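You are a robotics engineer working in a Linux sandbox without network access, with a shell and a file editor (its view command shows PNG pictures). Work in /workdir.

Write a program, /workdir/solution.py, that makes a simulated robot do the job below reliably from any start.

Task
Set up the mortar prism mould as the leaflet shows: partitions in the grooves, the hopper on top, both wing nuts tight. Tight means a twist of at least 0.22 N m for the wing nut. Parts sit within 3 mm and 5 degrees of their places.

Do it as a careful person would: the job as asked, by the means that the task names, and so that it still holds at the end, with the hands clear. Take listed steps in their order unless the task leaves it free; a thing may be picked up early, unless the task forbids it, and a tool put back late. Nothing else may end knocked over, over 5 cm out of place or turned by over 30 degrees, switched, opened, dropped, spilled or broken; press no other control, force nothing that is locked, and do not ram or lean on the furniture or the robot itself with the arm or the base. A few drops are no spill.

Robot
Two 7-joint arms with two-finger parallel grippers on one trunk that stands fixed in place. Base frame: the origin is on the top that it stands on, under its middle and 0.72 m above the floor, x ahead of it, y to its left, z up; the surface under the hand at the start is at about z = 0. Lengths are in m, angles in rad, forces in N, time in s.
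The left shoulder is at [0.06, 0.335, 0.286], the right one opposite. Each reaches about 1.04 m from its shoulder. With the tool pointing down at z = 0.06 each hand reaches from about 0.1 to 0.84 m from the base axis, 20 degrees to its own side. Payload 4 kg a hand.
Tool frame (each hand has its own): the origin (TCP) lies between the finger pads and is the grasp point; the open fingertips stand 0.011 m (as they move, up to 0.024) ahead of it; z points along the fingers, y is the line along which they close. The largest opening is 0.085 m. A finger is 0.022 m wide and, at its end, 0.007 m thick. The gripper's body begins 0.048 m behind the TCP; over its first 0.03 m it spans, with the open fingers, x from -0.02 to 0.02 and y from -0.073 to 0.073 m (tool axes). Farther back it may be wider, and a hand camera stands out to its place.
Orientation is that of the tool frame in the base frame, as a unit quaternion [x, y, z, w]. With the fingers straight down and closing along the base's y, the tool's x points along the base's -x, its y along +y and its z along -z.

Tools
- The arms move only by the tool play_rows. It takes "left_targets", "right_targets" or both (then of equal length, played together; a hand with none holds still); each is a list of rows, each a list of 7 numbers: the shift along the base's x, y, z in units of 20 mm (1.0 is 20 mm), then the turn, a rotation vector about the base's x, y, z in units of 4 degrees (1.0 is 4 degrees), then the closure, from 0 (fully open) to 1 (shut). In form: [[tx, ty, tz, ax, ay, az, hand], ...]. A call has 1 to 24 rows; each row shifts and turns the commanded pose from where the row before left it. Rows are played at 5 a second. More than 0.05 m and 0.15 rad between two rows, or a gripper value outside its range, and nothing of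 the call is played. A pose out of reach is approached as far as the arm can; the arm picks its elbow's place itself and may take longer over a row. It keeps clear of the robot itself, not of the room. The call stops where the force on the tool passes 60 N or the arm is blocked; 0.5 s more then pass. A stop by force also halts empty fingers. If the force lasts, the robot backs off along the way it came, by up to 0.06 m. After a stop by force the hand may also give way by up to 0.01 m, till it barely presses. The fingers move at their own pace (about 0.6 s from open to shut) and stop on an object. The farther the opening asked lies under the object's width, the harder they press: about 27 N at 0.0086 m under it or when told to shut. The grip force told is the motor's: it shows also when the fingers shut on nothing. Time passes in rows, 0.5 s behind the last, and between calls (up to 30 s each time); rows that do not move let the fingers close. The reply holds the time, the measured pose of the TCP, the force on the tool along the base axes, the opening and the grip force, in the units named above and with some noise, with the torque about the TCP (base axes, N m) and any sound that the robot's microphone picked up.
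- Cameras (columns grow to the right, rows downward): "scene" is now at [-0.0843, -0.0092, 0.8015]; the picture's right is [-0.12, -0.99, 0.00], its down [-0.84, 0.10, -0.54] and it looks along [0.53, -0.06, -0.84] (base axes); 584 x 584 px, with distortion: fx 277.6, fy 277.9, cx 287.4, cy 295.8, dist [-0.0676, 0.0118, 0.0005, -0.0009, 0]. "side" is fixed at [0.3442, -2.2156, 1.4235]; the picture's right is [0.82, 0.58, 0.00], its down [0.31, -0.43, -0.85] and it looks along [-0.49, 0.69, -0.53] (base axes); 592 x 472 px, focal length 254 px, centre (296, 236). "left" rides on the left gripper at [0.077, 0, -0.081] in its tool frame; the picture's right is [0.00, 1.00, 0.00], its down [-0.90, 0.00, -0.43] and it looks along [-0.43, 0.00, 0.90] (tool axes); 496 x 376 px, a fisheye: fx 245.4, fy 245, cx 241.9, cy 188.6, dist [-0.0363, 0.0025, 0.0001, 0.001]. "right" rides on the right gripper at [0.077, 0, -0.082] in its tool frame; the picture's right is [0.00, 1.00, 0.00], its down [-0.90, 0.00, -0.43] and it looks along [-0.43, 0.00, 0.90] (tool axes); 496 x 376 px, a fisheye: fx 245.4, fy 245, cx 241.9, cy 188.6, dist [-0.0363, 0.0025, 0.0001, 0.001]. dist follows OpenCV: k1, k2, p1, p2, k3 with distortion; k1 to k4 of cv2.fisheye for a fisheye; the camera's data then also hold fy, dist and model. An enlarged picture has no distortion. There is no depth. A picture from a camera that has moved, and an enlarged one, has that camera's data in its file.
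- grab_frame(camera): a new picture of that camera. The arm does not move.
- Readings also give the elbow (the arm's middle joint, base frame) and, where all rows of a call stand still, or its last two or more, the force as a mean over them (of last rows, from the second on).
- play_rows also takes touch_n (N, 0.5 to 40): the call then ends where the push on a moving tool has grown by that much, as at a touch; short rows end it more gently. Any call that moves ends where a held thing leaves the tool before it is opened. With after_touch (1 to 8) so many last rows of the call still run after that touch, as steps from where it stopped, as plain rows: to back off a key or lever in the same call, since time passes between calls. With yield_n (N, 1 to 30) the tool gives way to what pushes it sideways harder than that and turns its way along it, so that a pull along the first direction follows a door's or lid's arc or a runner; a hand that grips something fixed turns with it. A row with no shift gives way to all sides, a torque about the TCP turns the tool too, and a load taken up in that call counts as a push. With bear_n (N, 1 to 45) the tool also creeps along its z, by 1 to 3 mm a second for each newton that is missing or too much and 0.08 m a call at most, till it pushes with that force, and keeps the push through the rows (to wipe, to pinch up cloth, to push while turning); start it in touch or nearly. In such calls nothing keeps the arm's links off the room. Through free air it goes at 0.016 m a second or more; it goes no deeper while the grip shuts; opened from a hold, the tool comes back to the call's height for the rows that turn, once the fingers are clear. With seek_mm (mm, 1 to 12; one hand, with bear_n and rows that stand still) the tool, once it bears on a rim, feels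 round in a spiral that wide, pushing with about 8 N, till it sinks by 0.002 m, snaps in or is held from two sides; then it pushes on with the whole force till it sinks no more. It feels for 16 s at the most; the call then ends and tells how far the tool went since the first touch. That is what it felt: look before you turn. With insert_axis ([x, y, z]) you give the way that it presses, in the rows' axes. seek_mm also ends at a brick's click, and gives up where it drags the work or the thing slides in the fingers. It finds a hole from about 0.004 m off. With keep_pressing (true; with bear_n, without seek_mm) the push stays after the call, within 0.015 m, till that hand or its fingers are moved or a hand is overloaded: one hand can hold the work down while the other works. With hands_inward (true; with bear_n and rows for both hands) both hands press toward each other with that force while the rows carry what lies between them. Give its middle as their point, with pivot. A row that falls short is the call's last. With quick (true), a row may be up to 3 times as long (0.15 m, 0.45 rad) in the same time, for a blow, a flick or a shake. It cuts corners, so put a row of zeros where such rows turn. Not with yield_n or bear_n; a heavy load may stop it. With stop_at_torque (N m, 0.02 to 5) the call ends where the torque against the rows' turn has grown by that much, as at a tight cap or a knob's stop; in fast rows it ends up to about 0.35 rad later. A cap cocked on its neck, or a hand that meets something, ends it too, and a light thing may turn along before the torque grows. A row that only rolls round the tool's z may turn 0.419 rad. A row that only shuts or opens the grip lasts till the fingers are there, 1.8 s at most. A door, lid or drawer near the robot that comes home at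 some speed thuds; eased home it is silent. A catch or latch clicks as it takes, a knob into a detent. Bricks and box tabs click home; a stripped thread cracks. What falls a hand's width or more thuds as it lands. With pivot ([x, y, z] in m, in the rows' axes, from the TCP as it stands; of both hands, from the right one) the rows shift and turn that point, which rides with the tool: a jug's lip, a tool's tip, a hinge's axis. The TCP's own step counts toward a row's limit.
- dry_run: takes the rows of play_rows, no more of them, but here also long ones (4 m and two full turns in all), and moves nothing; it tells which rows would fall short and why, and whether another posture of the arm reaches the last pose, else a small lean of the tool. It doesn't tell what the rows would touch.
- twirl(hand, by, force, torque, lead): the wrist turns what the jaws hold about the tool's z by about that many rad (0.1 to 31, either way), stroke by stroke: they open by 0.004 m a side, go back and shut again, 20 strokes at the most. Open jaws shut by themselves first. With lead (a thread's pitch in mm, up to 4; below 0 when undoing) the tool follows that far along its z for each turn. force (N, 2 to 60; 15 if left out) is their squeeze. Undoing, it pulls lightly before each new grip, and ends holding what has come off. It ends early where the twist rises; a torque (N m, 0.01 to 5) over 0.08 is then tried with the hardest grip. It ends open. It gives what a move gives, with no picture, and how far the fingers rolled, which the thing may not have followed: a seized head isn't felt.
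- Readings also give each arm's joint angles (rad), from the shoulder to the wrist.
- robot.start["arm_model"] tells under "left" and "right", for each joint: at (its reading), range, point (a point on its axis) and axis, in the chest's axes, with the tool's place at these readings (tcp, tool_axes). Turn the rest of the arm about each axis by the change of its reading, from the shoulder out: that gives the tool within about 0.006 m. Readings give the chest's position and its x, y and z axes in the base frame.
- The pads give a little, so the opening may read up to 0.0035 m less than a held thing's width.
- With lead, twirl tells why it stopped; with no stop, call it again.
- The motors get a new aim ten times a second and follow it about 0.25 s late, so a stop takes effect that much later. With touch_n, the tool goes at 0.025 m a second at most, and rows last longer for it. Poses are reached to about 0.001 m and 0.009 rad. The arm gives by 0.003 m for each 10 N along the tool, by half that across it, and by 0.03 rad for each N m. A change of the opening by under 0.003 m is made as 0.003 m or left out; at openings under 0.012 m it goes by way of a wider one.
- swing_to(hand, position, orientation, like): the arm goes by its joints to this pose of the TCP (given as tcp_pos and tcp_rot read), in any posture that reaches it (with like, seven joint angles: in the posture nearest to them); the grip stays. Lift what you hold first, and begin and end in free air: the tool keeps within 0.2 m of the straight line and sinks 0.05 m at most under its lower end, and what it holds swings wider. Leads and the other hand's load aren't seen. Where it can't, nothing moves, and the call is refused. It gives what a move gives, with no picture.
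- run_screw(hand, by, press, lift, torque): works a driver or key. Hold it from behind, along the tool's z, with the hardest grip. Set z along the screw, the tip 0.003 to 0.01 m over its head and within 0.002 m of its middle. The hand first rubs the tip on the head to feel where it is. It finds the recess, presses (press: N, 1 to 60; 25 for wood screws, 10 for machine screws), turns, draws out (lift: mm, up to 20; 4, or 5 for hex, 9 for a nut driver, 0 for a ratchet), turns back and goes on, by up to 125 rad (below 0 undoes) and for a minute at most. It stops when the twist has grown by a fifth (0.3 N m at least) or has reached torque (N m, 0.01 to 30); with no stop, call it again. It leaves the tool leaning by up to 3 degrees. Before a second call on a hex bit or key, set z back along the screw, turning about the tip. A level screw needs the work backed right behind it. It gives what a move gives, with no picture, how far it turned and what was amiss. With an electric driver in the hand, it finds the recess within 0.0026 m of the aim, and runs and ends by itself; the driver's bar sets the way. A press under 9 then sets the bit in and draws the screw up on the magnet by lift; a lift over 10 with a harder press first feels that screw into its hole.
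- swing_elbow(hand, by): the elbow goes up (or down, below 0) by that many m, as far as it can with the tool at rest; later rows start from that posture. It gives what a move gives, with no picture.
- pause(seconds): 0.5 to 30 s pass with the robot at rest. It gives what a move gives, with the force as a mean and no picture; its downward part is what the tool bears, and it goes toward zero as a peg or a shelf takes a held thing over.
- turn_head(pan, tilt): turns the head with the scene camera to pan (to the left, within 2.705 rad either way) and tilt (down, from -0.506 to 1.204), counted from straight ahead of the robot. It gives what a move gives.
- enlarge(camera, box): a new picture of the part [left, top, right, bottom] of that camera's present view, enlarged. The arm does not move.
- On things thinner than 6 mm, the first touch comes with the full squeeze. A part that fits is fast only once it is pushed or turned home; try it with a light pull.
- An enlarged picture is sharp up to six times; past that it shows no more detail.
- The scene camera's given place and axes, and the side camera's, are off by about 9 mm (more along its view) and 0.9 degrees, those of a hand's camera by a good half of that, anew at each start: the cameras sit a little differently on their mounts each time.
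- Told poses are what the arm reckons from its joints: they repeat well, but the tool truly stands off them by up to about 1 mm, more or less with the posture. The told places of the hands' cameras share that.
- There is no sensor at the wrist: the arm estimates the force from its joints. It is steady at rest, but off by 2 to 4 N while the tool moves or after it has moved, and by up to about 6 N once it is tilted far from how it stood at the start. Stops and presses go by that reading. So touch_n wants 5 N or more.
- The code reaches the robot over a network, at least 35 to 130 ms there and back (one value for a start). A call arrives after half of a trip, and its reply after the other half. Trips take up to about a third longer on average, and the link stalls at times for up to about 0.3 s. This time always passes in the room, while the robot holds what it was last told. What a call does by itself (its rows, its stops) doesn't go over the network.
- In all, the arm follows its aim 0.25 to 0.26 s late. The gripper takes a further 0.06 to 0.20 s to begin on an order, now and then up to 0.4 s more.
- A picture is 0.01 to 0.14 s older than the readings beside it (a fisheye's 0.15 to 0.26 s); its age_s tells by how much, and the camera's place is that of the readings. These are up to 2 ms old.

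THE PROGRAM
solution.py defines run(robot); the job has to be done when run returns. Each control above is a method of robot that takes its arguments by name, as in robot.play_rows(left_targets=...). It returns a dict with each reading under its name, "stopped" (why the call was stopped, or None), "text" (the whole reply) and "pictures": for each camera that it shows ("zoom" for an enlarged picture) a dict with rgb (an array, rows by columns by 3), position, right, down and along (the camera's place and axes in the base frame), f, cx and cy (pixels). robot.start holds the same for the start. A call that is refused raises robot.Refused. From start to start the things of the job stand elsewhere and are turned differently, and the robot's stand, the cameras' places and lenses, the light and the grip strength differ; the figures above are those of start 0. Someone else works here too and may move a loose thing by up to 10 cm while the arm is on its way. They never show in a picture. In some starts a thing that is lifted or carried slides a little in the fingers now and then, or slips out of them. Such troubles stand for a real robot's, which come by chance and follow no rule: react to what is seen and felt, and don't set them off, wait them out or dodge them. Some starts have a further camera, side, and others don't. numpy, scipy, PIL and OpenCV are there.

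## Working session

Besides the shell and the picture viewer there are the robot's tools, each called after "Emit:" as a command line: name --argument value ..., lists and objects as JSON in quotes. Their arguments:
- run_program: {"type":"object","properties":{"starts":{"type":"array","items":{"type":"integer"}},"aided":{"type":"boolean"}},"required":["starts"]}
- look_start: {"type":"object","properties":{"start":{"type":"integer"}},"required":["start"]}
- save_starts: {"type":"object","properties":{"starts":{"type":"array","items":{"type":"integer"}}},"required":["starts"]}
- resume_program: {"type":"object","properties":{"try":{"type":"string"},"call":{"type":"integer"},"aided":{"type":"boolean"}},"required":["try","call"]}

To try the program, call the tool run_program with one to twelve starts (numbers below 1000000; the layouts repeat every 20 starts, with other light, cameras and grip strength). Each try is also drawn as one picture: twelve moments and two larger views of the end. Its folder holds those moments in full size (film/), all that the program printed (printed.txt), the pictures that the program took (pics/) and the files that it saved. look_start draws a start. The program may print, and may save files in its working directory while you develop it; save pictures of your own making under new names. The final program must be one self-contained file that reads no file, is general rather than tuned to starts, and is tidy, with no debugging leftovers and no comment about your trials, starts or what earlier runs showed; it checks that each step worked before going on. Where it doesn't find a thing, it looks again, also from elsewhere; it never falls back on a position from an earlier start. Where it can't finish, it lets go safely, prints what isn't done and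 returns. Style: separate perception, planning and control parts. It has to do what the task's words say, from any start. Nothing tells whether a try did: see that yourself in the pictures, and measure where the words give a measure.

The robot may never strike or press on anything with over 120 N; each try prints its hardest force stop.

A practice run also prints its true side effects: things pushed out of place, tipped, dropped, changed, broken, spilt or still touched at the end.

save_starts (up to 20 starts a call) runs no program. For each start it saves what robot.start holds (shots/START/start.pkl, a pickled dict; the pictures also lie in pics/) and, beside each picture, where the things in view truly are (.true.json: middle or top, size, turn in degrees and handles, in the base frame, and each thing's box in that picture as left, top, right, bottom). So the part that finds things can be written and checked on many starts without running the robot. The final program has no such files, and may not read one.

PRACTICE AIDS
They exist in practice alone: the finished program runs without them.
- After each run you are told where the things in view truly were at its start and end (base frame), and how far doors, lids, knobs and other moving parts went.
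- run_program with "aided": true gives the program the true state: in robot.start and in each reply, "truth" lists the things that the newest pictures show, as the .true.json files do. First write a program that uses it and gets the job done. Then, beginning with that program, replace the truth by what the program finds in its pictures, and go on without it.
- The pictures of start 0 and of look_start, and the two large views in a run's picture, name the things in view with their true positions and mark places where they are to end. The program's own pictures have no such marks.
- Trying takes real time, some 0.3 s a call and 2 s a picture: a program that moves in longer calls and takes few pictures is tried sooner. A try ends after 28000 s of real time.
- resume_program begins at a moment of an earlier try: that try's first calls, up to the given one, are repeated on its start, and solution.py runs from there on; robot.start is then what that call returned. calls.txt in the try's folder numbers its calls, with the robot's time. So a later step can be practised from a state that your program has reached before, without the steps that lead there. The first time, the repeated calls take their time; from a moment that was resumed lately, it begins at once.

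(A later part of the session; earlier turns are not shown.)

View /workdir/shots/0/pics/000_scene.png

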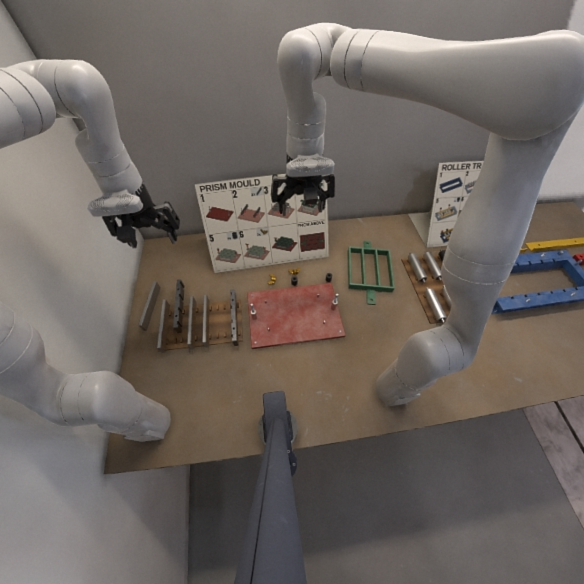

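```bash
cd /workdir; python3 -c "
import pickle,json,cv2,numpy as np
ims=[]
for s in range(20):
    d=pickle.load(open(f'shots/{s}/start.pkl','rb'))
    im=d['pictures']['scene']['rgb']
    print(s,im.shape,d['pictures']['scene']['position'],d['head pan, tilt'],d['left_tcp_pos'],d['right_tcp_pos'],d['chest position'],[ (c,p['rgb'].shape,p['f'],p.get('model')) for c,p in d['pictures'].items()])
    im=cv2.resize(im[120:430,80:520],(440,310))
    ims.append(im[...,::-1])
    th={}
    for c in ['scene','left','right']:
        for t in json.load(open(f'shots/{s}/pics/000_{c}.true.json'))['things']:
            th[(t['name'],tuple(t['centre']))]=t
    for k in sorted(th): t=th[k];print('    ',t['name'],t['centre'],t['size'],t['yaw'],t['tilt'],t['foot_top_z'])
cv2.imwrite('pics/all_a.png',np.vstack([np.hstack(ims[i*3:i*3+3]) for i in range(3)]))
cv2.imwrite('pics/all_b.png',np.vstack([np.hstack(ims[9+i*3:9+i*3+3]) for i in range(3)]))
"
cat > solution.py <<'E'
import numpy as np, pickle
def run(robot):
    r=robot.play_rows(right_targets=[[0,-2,0,0,0,0,0]]*8)
    print(r['text'])
    print(r.keys(), r['pictures'].keys())
    r=robot.enlarge(camera='scene',box=[190,170,335,280])
    print(r['text'])
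    print({k:v for k,v in r['pictures']['zoom'].items() if k!='rgb'}, r['pictures']['zoom']['rgb'].shape)
    r=robot.enlarge(camera='scene',box=[195,175,270,230])
    r=robot.enlarge(camera='scene',box=[260,170,335,225])
    r=robot.enlarge(camera='scene',box=[200,220,275,275])
    r=robot.enlarge(camera='scene',box=[260,215,335,270])
    r=robot.enlarge(camera='scene',box=[240,260,350,355])
    r=robot.enlarge(camera='scene',box=[135,270,245,360])
    r=robot.enlarge(camera='scene',box=[330,235,410,310])
E
```

```text
0 (584, 584, 3) [-0.0843 -0.0092  0.8015] [-0.12, 1.005] [0.395, 0.2348, 0.3309] [0.4438, -0.1218, 0.3366] [-0.0001, 0.0003, 0.2859] [('scene', (584, 584, 3), 277.6, 'radial'), ('right', (376, 496, 3), 245.4, 'fisheye'), ('left', (376, 496, 3), 245.4, 'fisheye'), ('side', (472, 592, 3), 254.4, None)]
     clamp sleeve [0.455, -0.232, 0.013] [0.022, 0.022, 0.026] 68.0 0 [0.0, 0.026]
     clamp sleeve [0.456, -0.111, 0.013] [0.022, 0.022, 0.026] 67.0 0 [0.0, 0.026]
     filling hopper [0.473, -0.386, 0.014] [0.284, 0.152, 0.028] -14.0 0 [0.0, 0.028]
     grooved end plate [0.338, 0.098, 0.025] [0.014, 0.18, 0.04] -90.0 0 [0.005, 0.045]
     grooved end plate [0.404, 0.274, 0.026] [0.014, 0.18, 0.04] 91.0 0 [0.006, 0.046]
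     leaflet [0.64, -0.04, 0.133] [0.42, 0.193, 0.265] -87.0 0 [0.0, 0.265]
     partition plate [0.338, 0.186, 0.025] [0.166, 0.01, 0.04] 0.0 0 [0.005, 0.045]
     partition plate [0.338, 0.23, 0.025] [0.166, 0.01, 0.04] 0.0 0 [0.005, 0.045]
     partition plate [0.338, 0.318, 0.025] [0.166, 0.01, 0.04] 0.0 0 [0.005, 0.045]
     partition plate [0.421, 0.373, 0.02] [0.166, 0.01, 0.04] -10.0 0 [0.0, 0.04]
     wing nut [0.477, -0.035, 0.009] [0.042, 0.018, 0.025] 162.0 90 [0.0, 0.018]
     wing nut [0.502, -0.119, 0.009] [0.042, 0.018, 0.025] 96.0 90 [0.0, 0.018]
1 (584, 584, 3) [-0.0863 -0.0032  0.799 ] [-0.044, 1.038] [0.371, 0.2719, 0.3683] [0.3591, -0.1104, 0.3719] [0.0, 0.0, 0.2857] [('scene', (584, 584, 3), 319.5, 'radial'), ('right', (376, 496, 3), 245.4, 'fisheye'), ('left', (376, 496, 3), 245.4, 'fisheye'), ('side', (472, 592, 3), 231.5, None)]
     clamp sleeve [0.41, 0.149, 0.013] [0.022, 0.022, 0.026] 68.0 0 [0.0, 0.026]
     clamp sleeve [0.456, 0.129, 0.013] [0.022, 0.022, 0.026] -154.0 0 [0.0, 0.026]
     filling hopper [0.356, -0.428, 0.014] [0.284, 0.152, 0.028] 176.0 0 [0.0, 0.028]
     grooved end plate [0.288, 0.098, 0.025] [0.014, 0.18, 0.04] -90.0 0 [0.005, 0.045]
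     grooved end plate [0.288, 0.142, 0.025] [0.014, 0.18, 0.04] -90.0 0 [0.005, 0.045]
     leaflet [0.597, -0.042, 0.133] [0.42, 0.193, 0.265] -90.0 0 [0.0, 0.265]
     partition plate [0.221, 0.254, 0.025] [0.166, 0.01, 0.04] -14.0 0 [0.005, 0.045]
     partition plate [0.223, 0.391, 0.02] [0.166, 0.01, 0.04] -163.0 0 [0.0, 0.04]
     partition plate [0.288, 0.318, 0.025] [0.166, 0.01, 0.04] 0.0 0 [0.005, 0.045]
     partition plate [0.419, 0.209, 0.023] [0.166, 0.01, 0.04] -16.0 2 [0.0, 0.046]
     wing nut [0.432, 0.003, 0.009] [0.042, 0.018, 0.025] 96.0 90 [0.0, 0.018]
     wing nut [0.439, -0.069, 0.009] [0.042, 0.018, 0.025] -108.0 90 [0.0, 0.018]
2 (584, 584, 3) [-8.690e-02 -6.000e-04  7.983e-01] [-0.009, 1.047] [0.4175, 0.192, 0.2837] [0.4254, -0.174, 0.3239] [0.0002, 0.0001, 0.2859] [('scene', (584, 584, 3), 270.7, 'radial'), ('right', (376, 496, 3), 245.4, 'fisheye'), ('left', (376, 496, 3), 245.4, 'fisheye'), ('side', (472, 592, 3), 249.2, None)]
     clamp sleeve [0.446, -0.208, 0.013] [0.022, 0.022, 0.026] 89.0 0 [0.0, 0.026]
     clamp sleeve [0.45, -0.09, 0.013] [0.022, 0.022, 0.026] 137.0 0 [0.0, 0.026]
     filling hopper [0.352, -0.32, 0.014] [0.284, 0.152, 0.028] -3.0 0 [0.0, 0.028]
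     grooved end plate [0.338, 0.098, 0.025] [0.014, 0.18, 0.04] -90.0 0 [0.005, 0.045]
     grooved end plate [0.338, 0.142, 0.025] [0.014, 0.18, 0.04] -90.0 0 [0.005, 0.045]
     leaflet [0.644, -0.101, 0.133] [0.42, 0.193, 0.265] -89.0 0 [0.0, 0.265]
     partition plate [0.338, 0.186, 0.025] [0.166, 0.01, 0.04] 0.0 0 [0.005, 0.045]
     partition plate [0.338, 0.23, 0.025] [0.166, 0.01, 0.04] 0.0 0 [0.005, 0.045]
     partition plate [0.39, 0.392, 0.02] [0.166, 0.01, 0.04] 168.0 0 [0.0, 0.04]
     partition plate [0.518, 0.228, 0.02] [0.166, 0.01, 0.04] -91.0 0 [0.0, 0.04]
     wing nut [0.452, -0.025, 0.009] [0.042, 0.018, 0.025] -73.0 90 [0.0, 0.018]
     wing nut [0.462, 0.064, 0.009] [0.042, 0.018, 0.025] -98.0 90 [0.0, 0.018]
3 (584, 584, 3) [-0.0891  0.0019  0.7963] [0.026, 1.075] [0.4108, 0.2062, 0.3548] [0.439, -0.1375, 0.3198] [-0.0001, -0.0, 0.2858] [('scene', (584, 584, 3), 269.7, 'radial'), ('right', (376, 496, 3), 245.4, 'fisheye'), ('left', (376, 496, 3), 245.4, 'fisheye'), ('side', (472, 592, 3), 244.1, None)]
     clamp sleeve [0.443, 0.146, 0.013] [0.022, 0.022, 0.026] -80.0 0 [0.0, 0.026]
     clamp sleeve [0.461, -0.089, 0.013] [0.022, 0.022, 0.026] -61.0 0 [0.0, 0.026]
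     filling hopper [0.427, -0.37, 0.014] [0.284, 0.152, 0.028] 179.0 0 [0.0, 0.028]
     grooved end plate [0.242, 0.065, 0.02] [0.014, 0.18, 0.04] -93.0 0 [0.0, 0.04]
     grooved end plate [0.288, 0.098, 0.025] [0.014, 0.18, 0.04] -90.0 0 [0.005, 0.045]
     leaflet [0.597, -0.042, 0.133] [0.42, 0.193, 0.265] -90.0 0 [0.0, 0.265]
     partition plate [0.267, 0.381, 0.02] [0.166, 0.01, 0.04] -149.0 0 [0.0, 0.04]
     partition plate [0.288, 0.186, 0.025] [0.166, 0.01, 0.04] 0.0 0 [0.005, 0.045]
     partition plate [0.288, 0.274, 0.025] [0.166, 0.01, 0.04] 0.0 0 [0.005, 0.045]
     partition plate [0.442, 0.3, 0.02] [0.166, 0.01, 0.04] 101.0 0 [0.0, 0.04]
     wing nut [0.398, -0.177, 0.009] [0.042, 0.018, 0.025] 79.0 90 [0.0, 0.018]
     wing nut [0.429, 0.016, 0.009] [0.042, 0.018, 0.025] -10.0 90 [0.0, 0.018]
4 (584, 584, 3) [-0.0859 -0.0071  0.7997] [-0.096, 1.03] [0.4332, 0.1544, 0.3302] [0.4238, -0.1784, 0.3113] [-0.0001, -0.0001, 0.2858] [('scene', (584, 584, 3), 311.9, 'radial'), ('right', (376, 496, 3), 245.4, 'fisheye'), ('left', (376, 496, 3), 245.4, 'fisheye')]
     clamp sleeve [0.452, -0.077, 0.013] [0.022, 0.022, 0.026] 144.0 0 [0.0, 0.026]
     clamp sleeve [0.505, -0.231, 0.013] [0.022, 0.022, 0.026] -78.0 0 [0.0, 0.026]
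     filling hopper [0.319, -0.387, 0.014] [0.284, 0.152, 0.028] 16.0 0 [0.0, 0.028]
     grooved end plate [0.338, 0.098, 0.025] [0.014, 0.18, 0.04] -90.0 0 [0.005, 0.045]
     grooved end plate [0.338, 0.142, 0.025] [0.014, 0.18, 0.04] -90.0 0 [0.005, 0.045]
     leaflet [0.647, -0.042, 0.133] [0.42, 0.193, 0.265] -90.0 0 [0.0, 0.265]
     partition plate [0.337, 0.308, 0.025] [0.166, 0.01, 0.04] 11.0 0 [0.005, 0.045]
     partition plate [0.338, 0.186, 0.025] [0.166, 0.01, 0.04] 0.0 0 [0.005, 0.045]
     partition plate [0.354, 0.401, 0.02] [0.166, 0.01, 0.04] -30.0 0 [0.0, 0.04]
     partition plate [0.49, 0.143, 0.02] [0.166, 0.01, 0.04] -68.0 0 [0.0, 0.04]
     wing nut [0.447, -0.146, 0.009] [0.042, 0.018, 0.025] 93.0 90 [0.0, 0.018]
     wing nut [0.459, 0.002, 0.009] [0.042, 0.018, 0.025] -42.0 90 [0.0, 0.018]
5 (584, 584, 3) [-0.0913 -0.0038  0.7944] [-0.054, 1.101] [0.3652, 0.09, 0.3526] [0.4622, -0.2871, 0.2982] [0.0, 0.0003, 0.2858] [('scene', (584, 584, 3), 303.0, 'radial'), ('right', (376, 496, 3), 245.4, 'fisheye'), ('left', (376, 496, 3), 245.4, 'fisheye'), ('side', (472, 592, 3), 229.1, None)]
     clamp sleeve [0.445, -0.232, 0.013] [0.022, 0.022, 0.026] -174.0 0 [0.0, 0.026]
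     clamp sleeve [0.505, -0.021, 0.013] [0.022, 0.022, 0.026] 177.0 0 [0.0, 0.026]
     filling hopper [0.398, -0.375, 0.014] [0.284, 0.152, 0.028] -8.0 0 [0.0, 0.028]
     grooved end plate [0.338, 0.098, 0.025] [0.014, 0.18, 0.04] -90.0 0 [0.005, 0.045]
     grooved end plate [0.463, -0.072, 0.02] [0.014, 0.18, 0.04] -176.0 0 [0.0, 0.04]
     leaflet [0.647, -0.042, 0.133] [0.42, 0.193, 0.265] -90.0 0 [0.0, 0.265]
     partition plate [0.253, 0.275, 0.025] [0.166, 0.01, 0.04] -2.0 3 [0.0, 0.049]
     partition plate [0.271, 0.213, 0.025] [0.166, 0.01, 0.04] 174.0 0 [0.005, 0.045]
     partition plate [0.426, 0.354, 0.02] [0.166, 0.01, 0.04] 108.0 0 [0.0, 0.04]
     partition plate [0.455, 0.2, 0.023] [0.166, 0.01, 0.04] -5.0 2 [0.0, 0.047]
     steel roller [0.295, -0.555, 0.021] [0.03, 0.134, 0.03] -90.0 0 [0.006, 0.036]
     steel roller [0.451, -0.617, 0.021] [0.03, 0.134, 0.03] -90.0 0 [0.006, 0.036]
     steel roller [0.451, -0.555, 0.021] [0.03, 0.134, 0.03] -90.0 0 [0.006, 0.036]
     wing nut [0.497, -0.233, 0.009] [0.042, 0.018, 0.025] -112.0 90 [0.0, 0.018]
     wing nut [0.514, 0.043, 0.009] [0.042, 0.018, 0.025] 112.0 90 [0.0, 0.018]
6 (584, 584, 3) [-9.690e-02 -6.000e-04  7.899e-01] [-0.01, 1.171] [0.4138, 0.2011, 0.3586] [0.4258, -0.1742, 0.3482] [-0.0002, -0.0, 0.2859] [('scene', (584, 584, 3), 260.6, 'radial'), ('right', (376, 496, 3), 245.4, 'fisheye'), ('left', (376, 496, 3), 245.4, 'fisheye'), ('side', (472, 592, 3), 261.0, None)]
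     clamp sleeve [0.417, 0.001, 0.013] [0.022, 0.022, 0.026] 7.0 0 [0.0, 0.026]
     clamp sleeve [0.438, -0.167, 0.013] [0.022, 0.022, 0.026] 134.0 0 [0.0, 0.026]
     filling hopper [0.264, -0.324, 0.014] [0.284, 0.152, 0.028] 0.0 0 [0.0, 0.028]
     grooved end plate [0.33, 0.115, 0.02] [0.014, 0.18, 0.04] 90.0 0 [0.0, 0.04]
     grooved end plate [0.346, 0.147, 0.025] [0.014, 0.18, 0.04] 89.0 0 [0.005, 0.045]
     leaflet [0.601, 0.019, 0.133] [0.42, 0.193, 0.265] -89.0 0 [0.0, 0.265]
     partition plate [0.264, 0.444, 0.02] [0.166, 0.01, 0.04] 158.0 0 [0.0, 0.04]
     partition plate [0.288, 0.368, 0.025] [0.166, 0.01, 0.04] 0.0 0 [0.005, 0.045]
     partition plate [0.29, 0.214, 0.025] [0.166, 0.01, 0.04] 3.0 0 [0.005, 0.045]
     partition plate [0.457, 0.356, 0.02] [0.166, 0.01, 0.04] -111.0 0 [0.0, 0.04]
     wing nut [0.328, -0.206, 0.009] [0.042, 0.018, 0.025] 168.0 90 [0.0, 0.018]
     wing nut [0.45, 0.067, 0.009] [0.042, 0.018, 0.025] -60.0 90 [0.0, 0.018]
7 (584, 584, 3) [-0.0999 -0.0076  0.788 ] [-0.127, 1.201] [0.4244, 0.1775, 0.3107] [0.44, -0.1335, 0.2773] [0.0002, -0.0, 0.2857] [('scene', (584, 584, 3), 257.8, 'radial'), ('right', (376, 496, 3), 245.4, 'fisheye'), ('left', (376, 496, 3), 245.4, 'fisheye')]
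     clamp sleeve [0.444, 0.005, 0.013] [0.022, 0.022, 0.026] -44.0 0 [0.0, 0.026]
     clamp sleeve [0.446, -0.079, 0.013] [0.022, 0.022, 0.026] 174.0 0 [0.0, 0.026]
     filling hopper [0.372, -0.408, 0.014] [0.284, 0.152, 0.028] -10.0 0 [0.0, 0.028]
     grooved end plate [0.338, 0.098, 0.025] [0.014, 0.18, 0.04] -90.0 0 [0.005, 0.045]
     grooved end plate [0.338, 0.142, 0.025] [0.014, 0.18, 0.04] -90.0 0 [0.005, 0.045]
     leaflet [0.649, -0.055, 0.133] [0.42, 0.193, 0.265] -89.0 0 [0.0, 0.265]
     partition plate [0.29, 0.167, 0.025] [0.166, 0.01, 0.04] -177.0 0 [0.005, 0.045]
     partition plate [0.34, 0.252, 0.025] [0.166, 0.01, 0.04] -4.0 0 [0.005, 0.045]
     partition plate [0.461, 0.363, 0.02] [0.166, 0.01, 0.04] -26.0 0 [0.0, 0.04]
     partition plate [0.508, 0.176, 0.02] [0.166, 0.01, 0.04] -102.0 0 [0.0, 0.04]
     wing nut [0.502, -0.15, 0.009] [0.042, 0.018, 0.025] -14.0 90 [0.0, 0.018]
     wing nut [0.519, -0.047, 0.009] [0.042, 0.018, 0.025] -90.0 90 [0.0, 0.018]
8 (584, 584, 3) [-0.0947 -0.006   0.7918] [-0.093, 1.141] [0.3397, 0.1618, 0.3586] [0.4984, -0.2165, 0.2817] [-0.0001, -0.0, 0.2857] [('scene', (584, 584, 3), 276.7, 'radial'), ('right', (376, 496, 3), 245.4, 'fisheye'), ('left', (376, 496, 3), 245.4, 'fisheye'), ('side', (472, 592, 3), 234.9, None)]
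     clamp sleeve [0.448, -0.081, 0.013] [0.022, 0.022, 0.026] -98.0 0 [0.0, 0.026]
     clamp sleeve [0.49, 0.18, 0.013] [0.022, 0.022, 0.026] -31.0 0 [0.0, 0.026]
     filling hopper [0.38, -0.373, 0.014] [0.284, 0.152, 0.028] 5.0 0 [0.0, 0.028]
     grooved end plate [0.338, 0.098, 0.025] [0.014, 0.18, 0.04] -90.0 0 [0.005, 0.045]
     grooved end plate [0.338, 0.142, 0.025] [0.014, 0.18, 0.04] -90.0 0 [0.005, 0.045]
     leaflet [0.647, -0.042, 0.133] [0.42, 0.193, 0.265] -90.0 0 [0.0, 0.265]
     partition plate [0.337, 0.293, 0.025] [0.166, 0.01, 0.04] 1.0 0 [0.005, 0.045]
     partition plate [0.338, 0.186, 0.025] [0.166, 0.01, 0.04] 0.0 0 [0.005, 0.045]
     partition plate [0.338, 0.23, 0.025] [0.166, 0.01, 0.04] 0.0 0 [0.005, 0.045]
     partition plate [0.381, 0.374, 0.02] [0.166, 0.01, 0.04] 152.0 0 [0.0, 0.04]
     steel roller [0.451, -0.555, 0.021] [0.03, 0.134, 0.03] -90.0 0 [0.006, 0.036]
     wing nut [0.46, -0.234, 0.009] [0.042, 0.018, 0.025] -20.0 90 [0.0, 0.018]
     wing nut [0.503, 0.003, 0.009] [0.042, 0.018, 0.025] 148.0 90 [0.0, 0.018]
9 (584, 584, 3) [-0.0938  0.0213  0.7951] [0.311, 1.093] [0.4417, 0.5241, 0.3785] [0.3758, 0.0178, 0.2887] [0.0001, 0.0001, 0.2857] [('scene', (584, 584, 3), 253.3, 'radial'), ('right', (376, 496, 3), 245.4, 'fisheye'), ('left', (376, 496, 3), 245.4, 'fisheye'), ('side', (472, 592, 3), 250.9, None)]
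     clamp sleeve [0.467, 0.204, 0.013] [0.022, 0.022, 0.026] 18.0 0 [0.0, 0.026]
     clamp sleeve [0.5, 0.268, 0.013] [0.022, 0.022, 0.026] 171.0 0 [0.0, 0.026]
     filling hopper [0.249, -0.144, 0.014] [0.284, 0.152, 0.028] 4.0 0 [0.0, 0.028]
     grooved end plate [0.338, 0.298, 0.025] [0.014, 0.18, 0.04] -90.0 0 [0.005, 0.045]
     grooved end plate [0.338, 0.342, 0.025] [0.014, 0.18, 0.04] -90.0 0 [0.005, 0.045]
     leaflet [0.632, 0.168, 0.133] [0.42, 0.193, 0.265] -91.0 0 [0.0, 0.265]
     partition plate [0.338, 0.386, 0.025] [0.166, 0.01, 0.04] 0.0 0 [0.005, 0.045]
     partition plate [0.356, 0.265, 0.02] [0.166, 0.01, 0.04] -3.0 0 [0.0, 0.04]
     partition plate [0.372, 0.569, 0.008] [0.166, 0.01, 0.04] 38.0 92 [0.0, 0.017]
     partition plate [0.481, 0.451, 0.023] [0.166, 0.01, 0.04] -171.0 2 [0.0, 0.046]
     wing nut [0.474, 0.071, 0.009] [0.042, 0.018, 0.025] 175.0 90 [0.0, 0.018]
     wing nut [0.477, -0.17, 0.009] [0.042, 0.018, 0.025] 171.0 90 [0.0, 0.018]
10 (584, 584, 3) [-0.0994 -0.0014  0.7881] [-0.023, 1.201] [0.4204, 0.1863, 0.3279] [0.4814, -0.2526, 0.2896] [-0.0001, 0.0001, 0.2859] [('scene', (584, 584, 3), 285.2, 'radial'), ('right', (376, 496, 3), 245.4, 'fisheye'), ('left', (376, 496, 3), 245.4, 'fisheye')]
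     clamp sleeve [0.467, 0.026, 0.013] [0.022, 0.022, 0.026] -151.0 0 [0.0, 0.026]
     clamp sleeve [0.497, 0.111, 0.013] [0.022, 0.022, 0.026] 21.0 0 [0.0, 0.026]
     filling hopper [0.284, -0.379, 0.014] [0.284, 0.152, 0.028] 1.0 0 [0.0, 0.028]
     grooved end plate [0.338, 0.098, 0.025] [0.014, 0.18, 0.04] -90.0 0 [0.005, 0.045]
     grooved end plate [0.338, 0.142, 0.025] [0.014, 0.18, 0.04] -90.0 0 [0.005, 0.045]
     leaflet [0.65, -0.016, 0.133] [0.42, 0.193, 0.265] -90.0 0 [0.0, 0.265]
     partition plate [0.245, 0.41, 0.02] [0.166, 0.01, 0.04] -3.0 0 [0.0, 0.04]
     partition plate [0.338, 0.23, 0.025] [0.166, 0.01, 0.04] 0.0 0 [0.005, 0.045]
     partition plate [0.338, 0.318, 0.025] [0.166, 0.01, 0.04] 0.0 0 [0.005, 0.045]
     partition plate [0.484, 0.261, 0.02] [0.166, 0.01, 0.04] 91.0 0 [0.0, 0.04]
     steel roller [0.295, -0.555, 0.021] [0.03, 0.134, 0.03] -90.0 0 [0.006, 0.036]
     steel roller [0.451, -0.555, 0.021] [0.03, 0.134, 0.03] -90.0 0 [0.006, 0.036]
     wing nut [0.415, -0.268, 0.009] [0.042, 0.018, 0.025] 14.0 90 [0.0, 0.018]
     wing nut [0.499, -0.115, 0.009] [0.042, 0.018, 0.025] 153.0 90 [0.0, 0.018]
11 (584, 584, 3) [-0.0985  0.0196  0.7909] [0.307, 1.154] [0.3449, 0.5244, 0.3877] [0.376, 0.0088, 0.3361] [0.0001, -0.0, 0.2859] [('scene', (584, 584, 3), 253.3, 'radial'), ('right', (376, 496, 3), 245.4, 'fisheye'), ('left', (376, 496, 3), 245.4, 'fisheye'), ('side', (472, 592, 3), 240.0, None)]
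     clamp sleeve [0.188, 0.203, 0.013] [0.022, 0.022, 0.026] 81.0 0 [0.0, 0.026]
     clamp sleeve [0.477, 0.19, 0.013] [0.022, 0.022, 0.026] 85.0 0 [0.0, 0.026]
     filling hopper [0.258, -0.172, 0.014] [0.284, 0.152, 0.028] -14.0 0 [0.0, 0.028]
     grooved end plate [0.242, 0.43, 0.026] [0.014, 0.18, 0.04] -90.0 0 [0.006, 0.046]
     grooved end plate [0.338, 0.298, 0.025] [0.014, 0.18, 0.04] -90.0 0 [0.005, 0.045]
     leaflet [0.643, 0.093, 0.133] [0.42, 0.193, 0.265] -89.0 0 [0.0, 0.265]
     partition plate [0.301, 0.565, 0.02] [0.166, 0.01, 0.04] -180.0 0 [0.0, 0.04]
     partition plate [0.338, 0.386, 0.025] [0.166, 0.01, 0.04] 0.0 0 [0.005, 0.045]
     partition plate [0.351, 0.623, 0.02] [0.166, 0.01, 0.04] 12.0 0 [0.0, 0.04]
     partition plate [0.483, 0.447, 0.02] [0.166, 0.01, 0.04] -120.0 0 [0.0, 0.04]
     wing nut [0.462, 0.139, 0.009] [0.042, 0.018, 0.025] -33.0 90 [0.0, 0.018]
     wing nut [0.473, 0.074, 0.009] [0.042, 0.018, 0.025] -176.0 90 [0.0, 0.018]
12 (584, 584, 3) [-0.0884  0.0051  0.7972] [0.072, 1.063] [0.5014, 0.3772, 0.3434] [0.4518, -0.0803, 0.35] [0.0001, 0.0, 0.2861] [('scene', (584, 584, 3), 285.9, 'radial'), ('right', (376, 496, 3), 245.4, 'fisheye'), ('left', (376, 496, 3), 245.4, 'fisheye')]
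     clamp sleeve [0.47, -0.034, 0.013] [0.022, 0.022, 0.026] 93.0 0 [0.0, 0.026]
     clamp sleeve [0.488, 0.353, 0.013] [0.022, 0.022, 0.026] 130.0 0 [0.0, 0.026]
     filling hopper [0.308, -0.31, 0.014] [0.284, 0.152, 0.028] 2.0 0 [0.0, 0.028]
     grooved end plate [0.338, 0.198, 0.025] [0.014, 0.18, 0.04] -90.0 0 [0.005, 0.045]
     grooved end plate [0.338, 0.242, 0.025] [0.014, 0.18, 0.04] -90.0 0 [0.005, 0.045]
     leaflet [0.647, 0.058, 0.133] [0.42, 0.193, 0.265] -90.0 0 [0.0, 0.265]
     partition plate [0.332, 0.495, 0.02] [0.166, 0.01, 0.04] -163.0 0 [0.0, 0.04]
     partition plate [0.338, 0.286, 0.025] [0.166, 0.01, 0.04] 0.0 0 [0.005, 0.045]
     partition plate [0.338, 0.418, 0.025] [0.166, 0.01, 0.04] 0.0 0 [0.005, 0.045]
     partition plate [0.446, 0.358, 0.02] [0.166, 0.01, 0.04] -87.0 0 [0.0, 0.04]
     wing nut [0.491, -0.247, 0.009] [0.042, 0.018, 0.025] 81.0 90 [0.0, 0.018]
     wing nut [0.5, 0.132, 0.009] [0.042, 0.018, 0.025] 141.0 90 [0.0, 0.018]
13 (584, 584, 3) [-0.0975 -0.0046  0.7895] [-0.073, 1.176] [0.4338, 0.152, 0.2821] [0.4801, -0.2554, 0.3092] [0.0001, 0.0001, 0.2858] [('scene', (584, 584, 3), 303.2, 'radial'), ('right', (376, 496, 3), 245.4, 'fisheye'), ('left', (376, 496, 3), 245.4, 'fisheye')]
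     clamp sleeve [0.458, -0.243, 0.013] [0.022, 0.022, 0.026] 45.0 0 [0.0, 0.026]
     clamp sleeve [0.487, -0.169, 0.013] [0.022, 0.022, 0.026] 112.0 0 [0.0, 0.026]
     filling hopper [0.426, -0.358, 0.014] [0.284, 0.152, 0.028] -3.0 0 [0.0, 0.028]
     grooved end plate [0.338, 0.098, 0.025] [0.014, 0.18, 0.04] -90.0 0 [0.005, 0.045]
     grooved end plate [0.481, 0.206, 0.02] [0.014, 0.18, 0.04] -166.0 0 [0.0, 0.04]
     leaflet [0.642, -0.01, 0.133] [0.42, 0.193, 0.265] -88.0 0 [0.0, 0.265]
     partition plate [0.338, 0.186, 0.025] [0.166, 0.01, 0.04] 0.0 0 [0.005, 0.045]
     partition plate [0.338, 0.23, 0.025] [0.166, 0.01, 0.04] 0.0 0 [0.005, 0.045]
     partition plate [0.338, 0.318, 0.025] [0.166, 0.01, 0.04] 0.0 0 [0.005, 0.045]
     partition plate [0.418, 0.357, 0.02] [0.166, 0.01, 0.04] 171.0 0 [0.0, 0.04]
     steel roller [0.451, -0.555, 0.021] [0.03, 0.134, 0.03] -90.0 0 [0.006, 0.036]
     wing nut [0.457, -0.103, 0.009] [0.042, 0.018, 0.025] -84.0 90 [0.0, 0.018]
     wing nut [0.459, -0.049, 0.009] [0.042, 0.018, 0.025] -174.0 90 [0.0, 0.018]
14 (584, 584, 3) [-0.0886  0.006   0.797 ] [0.084, 1.065] [0.5071, 0.4717, 0.2783] [0.3685, -0.0739, 0.3318] [0.0, -0.0001, 0.2858] [('scene', (584, 584, 3), 253.3, 'radial'), ('right', (376, 496, 3), 245.4, 'fisheye'), ('left', (376, 496, 3), 245.4, 'fisheye')]
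     clamp sleeve [0.488, -0.012, 0.013] [0.022, 0.022, 0.026] -177.0 0 [0.0, 0.026]
     clamp sleeve [0.564, 0.381, 0.013] [0.022, 0.022, 0.026] 4.0 0 [0.0, 0.026]
     filling hopper [0.318, -0.323, 0.014] [0.284, 0.152, 0.028] 170.0 0 [0.0, 0.028]
     grooved end plate [0.338, 0.198, 0.025] [0.014, 0.18, 0.04] -90.0 0 [0.005, 0.045]
     grooved end plate [0.338, 0.242, 0.025] [0.014, 0.18, 0.04] -90.0 0 [0.005, 0.045]
     leaflet [0.642, 0.05, 0.133] [0.42, 0.193, 0.265] -90.0 0 [0.0, 0.265]
     partition plate [0.17, 0.35, 0.02] [0.166, 0.01, 0.04] 81.0 0 [0.0, 0.04]
     partition plate [0.337, 0.285, 0.025] [0.166, 0.01, 0.04] 0.0 0 [0.005, 0.045]
     partition plate [0.338, 0.33, 0.025] [0.166, 0.01, 0.04] 0.0 0 [0.005, 0.045]
     partition plate [0.441, 0.496, 0.02] [0.166, 0.01, 0.04] 13.0 0 [0.0, 0.04]
     wing nut [0.465, 0.087, 0.009] [0.042, 0.018, 0.025] -165.0 90 [0.0, 0.018]
     wing nut [0.502, 0.288, 0.009] [0.042, 0.018, 0.025] 166.0 90 [0.0, 0.018]
15 (584, 584, 3) [-0.0871 -0.0073  0.7984] [-0.099, 1.045] [0.4097, 0.2086, 0.2831] [0.4219, -0.1842, 0.3362] [-0.0001, -0.0, 0.2859] [('scene', (584, 584, 3), 336.1, 'radial'), ('right', (376, 496, 3), 245.4, 'fisheye'), ('left', (376, 496, 3), 245.4, 'fisheye')]
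     clamp sleeve [0.476, -0.137, 0.013] [0.022, 0.022, 0.026] 14.0 0 [0.0, 0.026]
     clamp sleeve [0.477, -0.001, 0.013] [0.022, 0.022, 0.026] -91.0 0 [0.0, 0.026]
     filling hopper [0.305, -0.388, 0.014] [0.284, 0.152, 0.028] 13.0 0 [0.0, 0.028]
     grooved end plate [0.338, 0.098, 0.025] [0.014, 0.18, 0.04] -90.0 0 [0.005, 0.045]
     grooved end plate [0.472, 0.14, 0.02] [0.014, 0.18, 0.04] 174.0 0 [0.0, 0.04]
     leaflet [0.651, -0.026, 0.133] [0.42, 0.193, 0.265] -90.0 0 [0.0, 0.265]
     partition plate [0.266, 0.062, 0.02] [0.166, 0.01, 0.04] 4.0 0 [0.0, 0.04]
     partition plate [0.29, 0.318, 0.025] [0.166, 0.01, 0.04] -175.0 0 [0.005, 0.045]
     partition plate [0.338, 0.274, 0.025] [0.166, 0.01, 0.04] 0.0 0 [0.005, 0.045]
     partition plate [0.468, 0.382, 0.02] [0.166, 0.01, 0.04] -19.0 0 [0.0, 0.04]
     wing nut [0.455, -0.195, 0.009] [0.042, 0.018, 0.025] -120.0 90 [0.0, 0.018]
     wing nut [0.52, 0.198, 0.009] [0.042, 0.018, 0.025] -76.0 90 [0.0, 0.018]Traceback (most recent call last):
  File "<string>", line 7, in <module>
    print(s,im.shape,d['pictures']['scene']['position'],d['head pan, tilt'],d['left_tcp_pos'],d['right_tcp_pos'],d['chest position'],[ (c,p['rgb'].shape,p['f'],p.get('model')) for c,p in d['pictures'].items()])
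                                                        ~^^^^^^^^^^^^^^^^^^
KeyError: 'head pan, tilt'
```

Emit:
run_program --starts '[0]' --aided true

```text
start 0: the program ran to its end; ended at 4 s after 9 calls; force stops 0; side effects: none; picture: runs/002_start0/film.png
truly, at the start (base frame, m): partition plate middle [0.338, 0.318, 0.025], turned 0.0 degrees; partition plate middle [0.421, 0.373, 0.02], turned -10.0 degrees; partition plate middle [0.338, 0.23, 0.025], turned 0.0 degrees; partition plate middle [0.338, 0.186, 0.025], turned 0.0 degrees; grooved end plate middle [0.404, 0.274, 0.026], turned 91.0 degrees; grooved end plate middle [0.338, 0.098, 0.025], turned -90.0 degrees; filling hopper middle [0.473, -0.386, 0.014], turned -14.0 degrees; clamp sleeve middle [0.455, -0.232, 0.013], turned 68.0 degrees; clamp sleeve middle [0.456, -0.111, 0.013], turned 67.0 degrees; wing nut middle [0.477, -0.035, 0.009], turned 162.0 degrees; wing nut middle [0.502, -0.119, 0.009], turned 96.0 degrees; leaflet middle [0.64, -0.04, 0.133], turned -87.0 degrees
truly, at the end (base frame, m): partition plate middle [0.338, 0.318, 0.025], turned 0.0 degrees; partition plate middle [0.421, 0.373, 0.02], turned -10.0 degrees; partition plate middle [0.338, 0.23, 0.025], turned 0.0 degrees; partition plate middle [0.338, 0.186, 0.025], turned 0.0 degrees; grooved end plate middle [0.404, 0.274, 0.026], turned 91.0 degrees; grooved end plate middle [0.338, 0.098, 0.025], turned -90.0 degrees; filling hopper middle [0.473, -0.386, 0.014], turned -14.0 degrees; clamp sleeve middle [0.455, -0.232, 0.013], turned 68.0 degrees; clamp sleeve middle [0.456, -0.111, 0.013], turned 67.0 degrees; wing nut middle [0.477, -0.035, 0.009], turned 162.0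 degrees; wing nut middle [0.502, -0.119, 0.009], turned 96.0 degrees; steel roller middle [0.451, -0.555, 0.021], turned -90.0 degrees; steel roller middle [0.451, -0.617, 0.021], turned -90.0 degrees; steel roller middle [0.295, -0.555, 0.021], turned -90.0 degrees; steel roller middle [0.295, -0.617, 0.021], turned -90.0 degrees; brake roller middle [0.451, -0.679, 0.021], turned -90.0 degrees
time_s: 3.2
left_tcp_pos: [0.395, 0.2349, 0.3308]
left_tcp_rot: [0.0, 1.0, 0.0, 0.0]
left_ft_force: [-0.2, 0.3, 0.3]
left_moment: [-0.02, -0.02, 0.01]
left_opening: 0.0852
left_grasp_force: 0.2
left_joint angles: [-0.002, 0.108, -0.309, 1.672, 0.035, 1.365, 2.829]
left_elbow: [0.104, 0.3361, 0.7042]
right_tcp_pos: [0.4441, -0.4411, 0.337]
right_tcp_rot: [0.001, 1.0, 0.0, 0.001]
right_ft_force: [0.0, 0.7, -0.4]
right_moment: [-0.06, -0.03, 0.16]
right_opening: 0.0852
right_grasp_force: 0.1
right_joint angles: [-1.047, 0.403, -1.126, 1.494, 0.365, 1.471, 3.058]
right_elbow: [0.132, -0.473, 0.675]
right joints allow a turn about the tool's z of: [6.283, -0.698]
chest position: [-0.0001, 0.0003, 0.2859]
chest axes: [[1.0, 0.0, 0.0], [0.0, 1.0, 0.0], [0.0, 0.0, 1.0]]
head pan, tilt: [-0.12, 1.005]
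dict_keys(['stopped', 'text', 'time_s', 'left_tcp_pos', 'left_tcp_rot', 'left_ft_force', 'left_moment', 'left_opening', 'left_grasp_force', 'left_joint angles', 'left_elbow', 'right_tcp_pos', 'right_tcp_rot', 'right_ft_force', 'right_moment', 'right_opening', 'right_grasp_force', 'right_joint angles', 'right_elbow', "right joints allow a turn about the tool's z of", 'chest position', 'chest axes', 'head pan, tilt', 'truth', 'pictures']) dict_keys([])
3.95 times; it has an f, cx and cy of its own
{'position': array([-0.0843, -0.0092,  0.8015]), 'right': array([-0.1207, -0.9927,  0.    ]), 'down': array([-0.8377,  0.1018, -0.5365]), 'along': array([ 0.5326, -0.0647, -0.8439]), 'f': 1095.6, 'cx': 392.6, 'cy': 576.7, 'age_s': 0.125} (584, 584, 3)
```

```bash
cd /workdir; ls -R runs | head -60; cat runs/002_start0/calls.txt; python3 -c "
import pickle,json,cv2,numpy as np
ims=[]
for s in range(20):
    d=pickle.load(open(f'shots/{s}/start.pkl','rb'))
    im=d['pictures']['scene']['rgb']
    if s>15: print(s,im.shape,d['text'],[ (c,p['rgb'].shape,p['f'],p.get('model')) for c,p in d['pictures'].items()])
    im=cv2.resize(im[100:430,60:520],(460,330))
    ims.append(im[...,::-1])
    th={}
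    for c in ['scene','left','right']:
        for t in json.load(open(f'shots/{s}/pics/000_{c}.true.json'))['things']:
            th[(t['name'],tuple(t['centre']))]=t
    if s>15:
      for k in sorted(th): t=th[k];print('    ',t['name'],t['centre'],t['size'],t['yaw'],t['tilt'],t['foot_top_z'])
cv2.imwrite('pics/all_a.png',np.vstack([np.hstack(ims[i*3:i*3+3]) for i in range(3)]))
cv2.imwrite('pics/all_b.png',np.vstack([np.hstack(ims[9+i*3:9+i*3+3]) for i in range(3)]))
"
```

```text
runs:
002_start0

runs/002_start0:
calls.txt
film
film.png
pics
printed.txt
solution.py

runs/002_start0/film:
00_0s.png
01_0s.png
02_0s.png
03_0s.png
04_0s.png
05_0s.png
06_4s.png
07_4s.png
08_4s.png
09_4s.png
10_4s.png
11_4s.png

runs/002_start0/pics:
000_left.json
000_left.png
000_right.json
000_right.png
000_scene.json
000_scene.png
000_side.json
000_side.png
002_zoom.json
002_zoom.png
003_zoom.json
003_zoom.png
004_zoom.json
004_zoom.png
005_zoom.json
005_zoom.png
006_zoom.json
006_zoom.png
007_zoom.json
007_zoom.png
008_zoom.json
008_zoom.png
009_zoom.json
009_zoom.png
1 3.2 s play_rows
2 3.3 s enlarge
3 3.4 s enlarge
4 3.5 s enlarge
5 3.7 s enlarge
6 3.8 s enlarge
7 3.9 s enlarge
8 4.0 s enlarge
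9 4.2 s enlarge
16 (584, 584, 3) time_s: 0.0
left_tcp_pos: [0.4255, 0.1749, 0.3689]
left_tcp_rot: [0.0, 1.0, 0.0, 0.001]
left_ft_force: [0.0, 0.0, 0.0]
left_moment: [0.0, 0.0, 0.0]
left_opening: 0.0853
left_grasp_force: 0.0
left_joint angles: [-0.152, 0.272, -0.744, 1.417, 0.185, 1.522, 2.559]
left_elbow: [0.1668, 0.353, 0.692]
right_tcp_pos: [0.4305, -0.1629, 0.3232]
right_tcp_rot: [0.0, 1.0, 0.0, 0.0]
right_ft_force: [0.0, 0.0, 0.0]
right_moment: [0.0, 0.0, 0.0]
right_opening: 0.0853
right_grasp_force: 0.1
right_joint angles: [-0.141, 0.325, -0.778, 1.515, 0.229, 1.396, 2.492]
right_elbow: [0.188, -0.356, 0.6861]
chest position: [-0.0001, 0.0001, 0.2856]
chest axes: [[1.0, -0.0002, 0.0], [0.0002, 1.0, 0.0], [0.0, 0.0, 1.0]] [('scene', (584, 584, 3), 242.9, 'radial'), ('right', (376, 496, 3), 245.4, 'fisheye'), ('left', (376, 496, 3), 245.4, 'fisheye'), ('side', (472, 592, 3), 299.0, None)]
     clamp sleeve [0.464, -0.066, 0.013] [0.022, 0.022, 0.026] -103.0 0 [0.0, 0.026]
     clamp sleeve [0.508, 0.132, 0.013] [0.022, 0.022, 0.026] -16.0 0 [0.0, 0.026]
     filling hopper [0.277, -0.342, 0.014] [0.284, 0.152, 0.028] -4.0 0 [0.0, 0.028]
     grooved end plate [0.297, 0.396, 0.02] [0.014, 0.18, 0.04] -67.0 0 [0.0, 0.04]
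     grooved end plate [0.338, 0.098, 0.025] [0.014, 0.18, 0.04] -90.0 0 [0.005, 0.045]
     leaflet [0.647, -0.042, 0.133] [0.42, 0.193, 0.265] -90.0 0 [0.0, 0.265]
     partition plate [0.338, 0.186, 0.025] [0.166, 0.01, 0.04] 0.0 0 [0.005, 0.045]
     partition plate [0.338, 0.23, 0.025] [0.166, 0.01, 0.04] 0.0 0 [0.005, 0.045]
     partition plate [0.338, 0.274, 0.025] [0.166, 0.01, 0.04] 0.0 0 [0.005, 0.045]
     partition plate [0.448, 0.221, 0.02] [0.166, 0.01, 0.04] 86.0 0 [0.0, 0.04]
     wing nut [0.455, -0.13, 0.009] [0.042, 0.018, 0.025] 67.0 90 [0.0, 0.018]
     wing nut [0.516, 0.028, 0.009] [0.042, 0.018, 0.025] 78.0 90 [0.0, 0.018]
17 (584, 584, 3) time_s: 0.0
left_tcp_pos: [0.439, 0.3205, 0.3116]
left_tcp_rot: [0.001, 1.0, 0.0, 0.001]
left_ft_force: [0.0, 0.0, 0.0]
left_moment: [0.0, 0.0, 0.0]
left_opening: 0.0852
left_grasp_force: 0.1
left_joint angles: [-2.232, -0.812, -1.279, 1.621, -0.784, 1.744, -2.239]
left_elbow: [0.2419, 0.0799, 0.5709]
right_tcp_pos: [0.443, -0.1233, 0.3275]
right_tcp_rot: [0.0, 1.0, 0.0, 0.0]
right_ft_force: [0.0, 0.0, 0.0]
right_moment: [0.0, 0.0, 0.0]
right_opening: 0.0852
right_grasp_force: 0.0
right_joint angles: [0.058, 0.368, -0.639, 1.414, 0.218, 1.429, 2.445]
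right_elbow: [0.2081, -0.328, 0.6802]
chest position: [0.0, 0.0001, 0.2859]
chest axes: [[1.0, -0.0002, 0.0], [0.0002, 1.0, 0.0], [0.0, 0.0, 1.0]]
head pan, tilt: [-0.03, 1.047] [('scene', (584, 584, 3), 272.8, 'radial'), ('right', (376, 496, 3), 245.4, 'fisheye'), ('left', (376, 496, 3), 245.4, 'fisheye'), ('side', (472, 592, 3), 230.6, None)]
     clamp sleeve [0.489, -0.011, 0.013] [0.022, 0.022, 0.026] -70.0 0 [0.0, 0.026]
     clamp sleeve [0.508, 0.167, 0.013] [0.022, 0.022, 0.026] -65.0 0 [0.0, 0.026]
     filling hopper [0.35, -0.35, 0.014] [0.284, 0.152, 0.028] -171.0 0 [0.0, 0.028]
     grooved end plate [0.338, 0.148, 0.025] [0.014, 0.18, 0.04] -90.0 0 [0.005, 0.045]
     grooved end plate [0.338, 0.192, 0.025] [0.014, 0.18, 0.04] -90.0 0 [0.005, 0.045]
     leaflet [0.647, 0.047, 0.133] [0.42, 0.193, 0.265] -91.0 0 [0.0, 0.265]
     partition plate [0.3, 0.261, 0.025] [0.166, 0.01, 0.04] -179.0 0 [0.005, 0.045]
     partition plate [0.338, 0.324, 0.025] [0.166, 0.01, 0.04] 0.0 0 [0.005, 0.045]
     partition plate [0.418, 0.428, 0.02] [0.166, 0.01, 0.04] -30.0 0 [0.0, 0.04]
     partition plate [0.51, 0.283, 0.02] [0.166, 0.01, 0.04] 101.0 0 [0.0, 0.04]
     wing nut [0.455, 0.071, 0.009] [0.042, 0.018, 0.025] 21.0 90 [0.0, 0.018]
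     wing nut [0.459, -0.101, 0.009] [0.042, 0.018, 0.025] -28.0 90 [0.0, 0.018]
18 (584, 584, 3) time_s: 0.0
left_tcp_pos: [0.3837, 0.5401, 0.3472]
left_tcp_rot: [0.0, 1.0, 0.0, 0.0]
left_ft_force: [0.0, 0.0, 0.0]
left_moment: [0.0, 0.0, 0.0]
left_opening: 0.0851
left_grasp_force: 0.0
left_joint angles: [-0.134, 0.185, 0.55, 1.546, -0.098, 1.438, -2.452]
left_elbow: [0.139, 0.347, 0.699]
right_tcp_pos: [0.4525, 0.0821, 0.3114]
right_tcp_rot: [0.0, 1.0, 0.0, 0.0]
right_ft_force: [0.0, 0.0, 0.0]
right_moment: [0.0, 0.0, 0.0]
right_opening: 0.0851
right_grasp_force: 0.1
right_joint angles: [0.826, 0.649, 0.04, 0.922, -0.024, 1.571, 2.347]
right_elbow: [0.2369, -0.1469, 0.6209]
chest position: [-0.0002, 0.0001, 0.2858]
chest axes: [[1.0, -0.0002, 0.0], [0.0002, 1.0, 0.0], [0.0, 0.0, 1.0]]
head pan, tilt: [0.325, 1.131] [('scene', (584, 584, 3), 329.1, 'radial'), ('right', (376, 496, 3), 245.4, 'fisheye'), ('left', (376, 496, 3), 245.4, 'fisheye')]
     clamp sleeve [0.435, -0.05, 0.013] [0.022, 0.022, 0.026] -130.0 0 [0.0, 0.026]
     clamp sleeve [0.492, 0.179, 0.013] [0.022, 0.022, 0.026] -175.0 0 [0.0, 0.026]
     filling hopper [0.274, -0.172, 0.014] [0.284, 0.152, 0.028] 5.0 0 [0.0, 0.028]
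     grooved end plate [0.338, 0.298, 0.025] [0.014, 0.18, 0.04] -90.0 0 [0.005, 0.045]
     grooved end plate [0.338, 0.342, 0.025] [0.014, 0.18, 0.04] -90.0 0 [0.005, 0.045]
     leaflet [0.647, 0.158, 0.133] [0.42, 0.193, 0.265] -90.0 0 [0.0, 0.265]
     partition plate [0.152, 0.495, 0.02] [0.166, 0.01, 0.04] 165.0 0 [0.0, 0.04]
     partition plate [0.333, 0.496, 0.025] [0.166, 0.01, 0.04] -2.0 0 [0.005, 0.045]
     partition plate [0.337, 0.567, 0.005] [0.166, 0.01, 0.04] 1.0 90 [0.0, 0.01]
     partition plate [0.341, 0.407, 0.025] [0.166, 0.01, 0.04] -1.0 0 [0.005, 0.045]
     wing nut [0.479, 0.267, 0.009] [0.042, 0.018, 0.025] 145.0 90 [0.0, 0.018]
     wing nut [0.501, 0.051, 0.009] [0.042, 0.018, 0.025] -32.0 90 [0.0, 0.018]
19 (584, 584, 3) time_s: 0.0
left_tcp_pos: [0.3498, 0.5205, 0.3463]
left_tcp_rot: [-0.001, 1.0, 0.001, 0.001]
left_ft_force: [0.0, 0.0, 0.0]
left_moment: [0.0, 0.0, 0.0]
left_opening: 0.0852
left_grasp_force: 0.1
left_joint angles: [-0.211, 0.08, 0.414, 1.655, -0.033, 1.412, -2.517]
left_elbow: [0.094, 0.343, 0.705]
right_tcp_pos: [0.4532, 0.0799, 0.2905]
right_tcp_rot: [0.0, 1.0, 0.0, 0.0]
right_ft_force: [0.0, 0.0, 0.0]
right_moment: [0.0, 0.0, 0.0]
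right_opening: 0.0852
right_grasp_force: 0.1
right_joint angles: [0.836, 0.648, 0.07, 0.991, -0.042, 1.504, 2.363]
right_elbow: [0.2339, -0.1451, 0.6208]
chest position: [0.0001, -0.0001, 0.2859]
chest axes: [[1.0, -0.0002, 0.0], [0.0002, 1.0, 0.0], [0.0, 0.0, 1.0]]
head pan, tilt: [0.342, 1.082] [('scene', (584, 584, 3), 268.5, 'radial'), ('right', (376, 496, 3), 245.4, 'fisheye'), ('left', (376, 496, 3), 245.4, 'fisheye'), ('side', (472, 592, 3), 236.8, None)]
     clamp sleeve [0.475, 0.204, 0.013] [0.022, 0.022, 0.026] 167.0 0 [0.0, 0.026]
     clamp sleeve [0.478, 0.309, 0.013] [0.022, 0.022, 0.026] 133.0 0 [0.0, 0.026]
     filling hopper [0.377, -0.183, 0.014] [0.284, 0.152, 0.028] 12.0 0 [0.0, 0.028]
     grooved end plate [0.338, 0.298, 0.025] [0.014, 0.18, 0.04] -90.0 0 [0.005, 0.045]
     grooved end plate [0.463, 0.46, 0.02] [0.014, 0.18, 0.04] 0.0 0 [0.0, 0.04]
     leaflet [0.651, 0.118, 0.133] [0.42, 0.193, 0.265] -89.0 0 [0.0, 0.265]
     partition plate [0.164, 0.559, 0.02] [0.166, 0.01, 0.04] -165.0 0 [0.0, 0.04]
     partition plate [0.338, 0.386, 0.025] [0.166, 0.01, 0.04] 0.0 0 [0.005, 0.045]
     partition plate [0.338, 0.43, 0.025] [0.166, 0.01, 0.04] 0.0 0 [0.005, 0.045]
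     partition plate [0.338, 0.474, 0.025] [0.166, 0.01, 0.04] 0.0 0 [0.005, 0.045]
     wing nut [0.496, 0.048, 0.013] [0.042, 0.018, 0.025] -27.0 0 [0.0, 0.025]
     wing nut [0.498, -0.037, 0.009] [0.042, 0.018, 0.025] -135.0 90 [0.0, 0.018]
```

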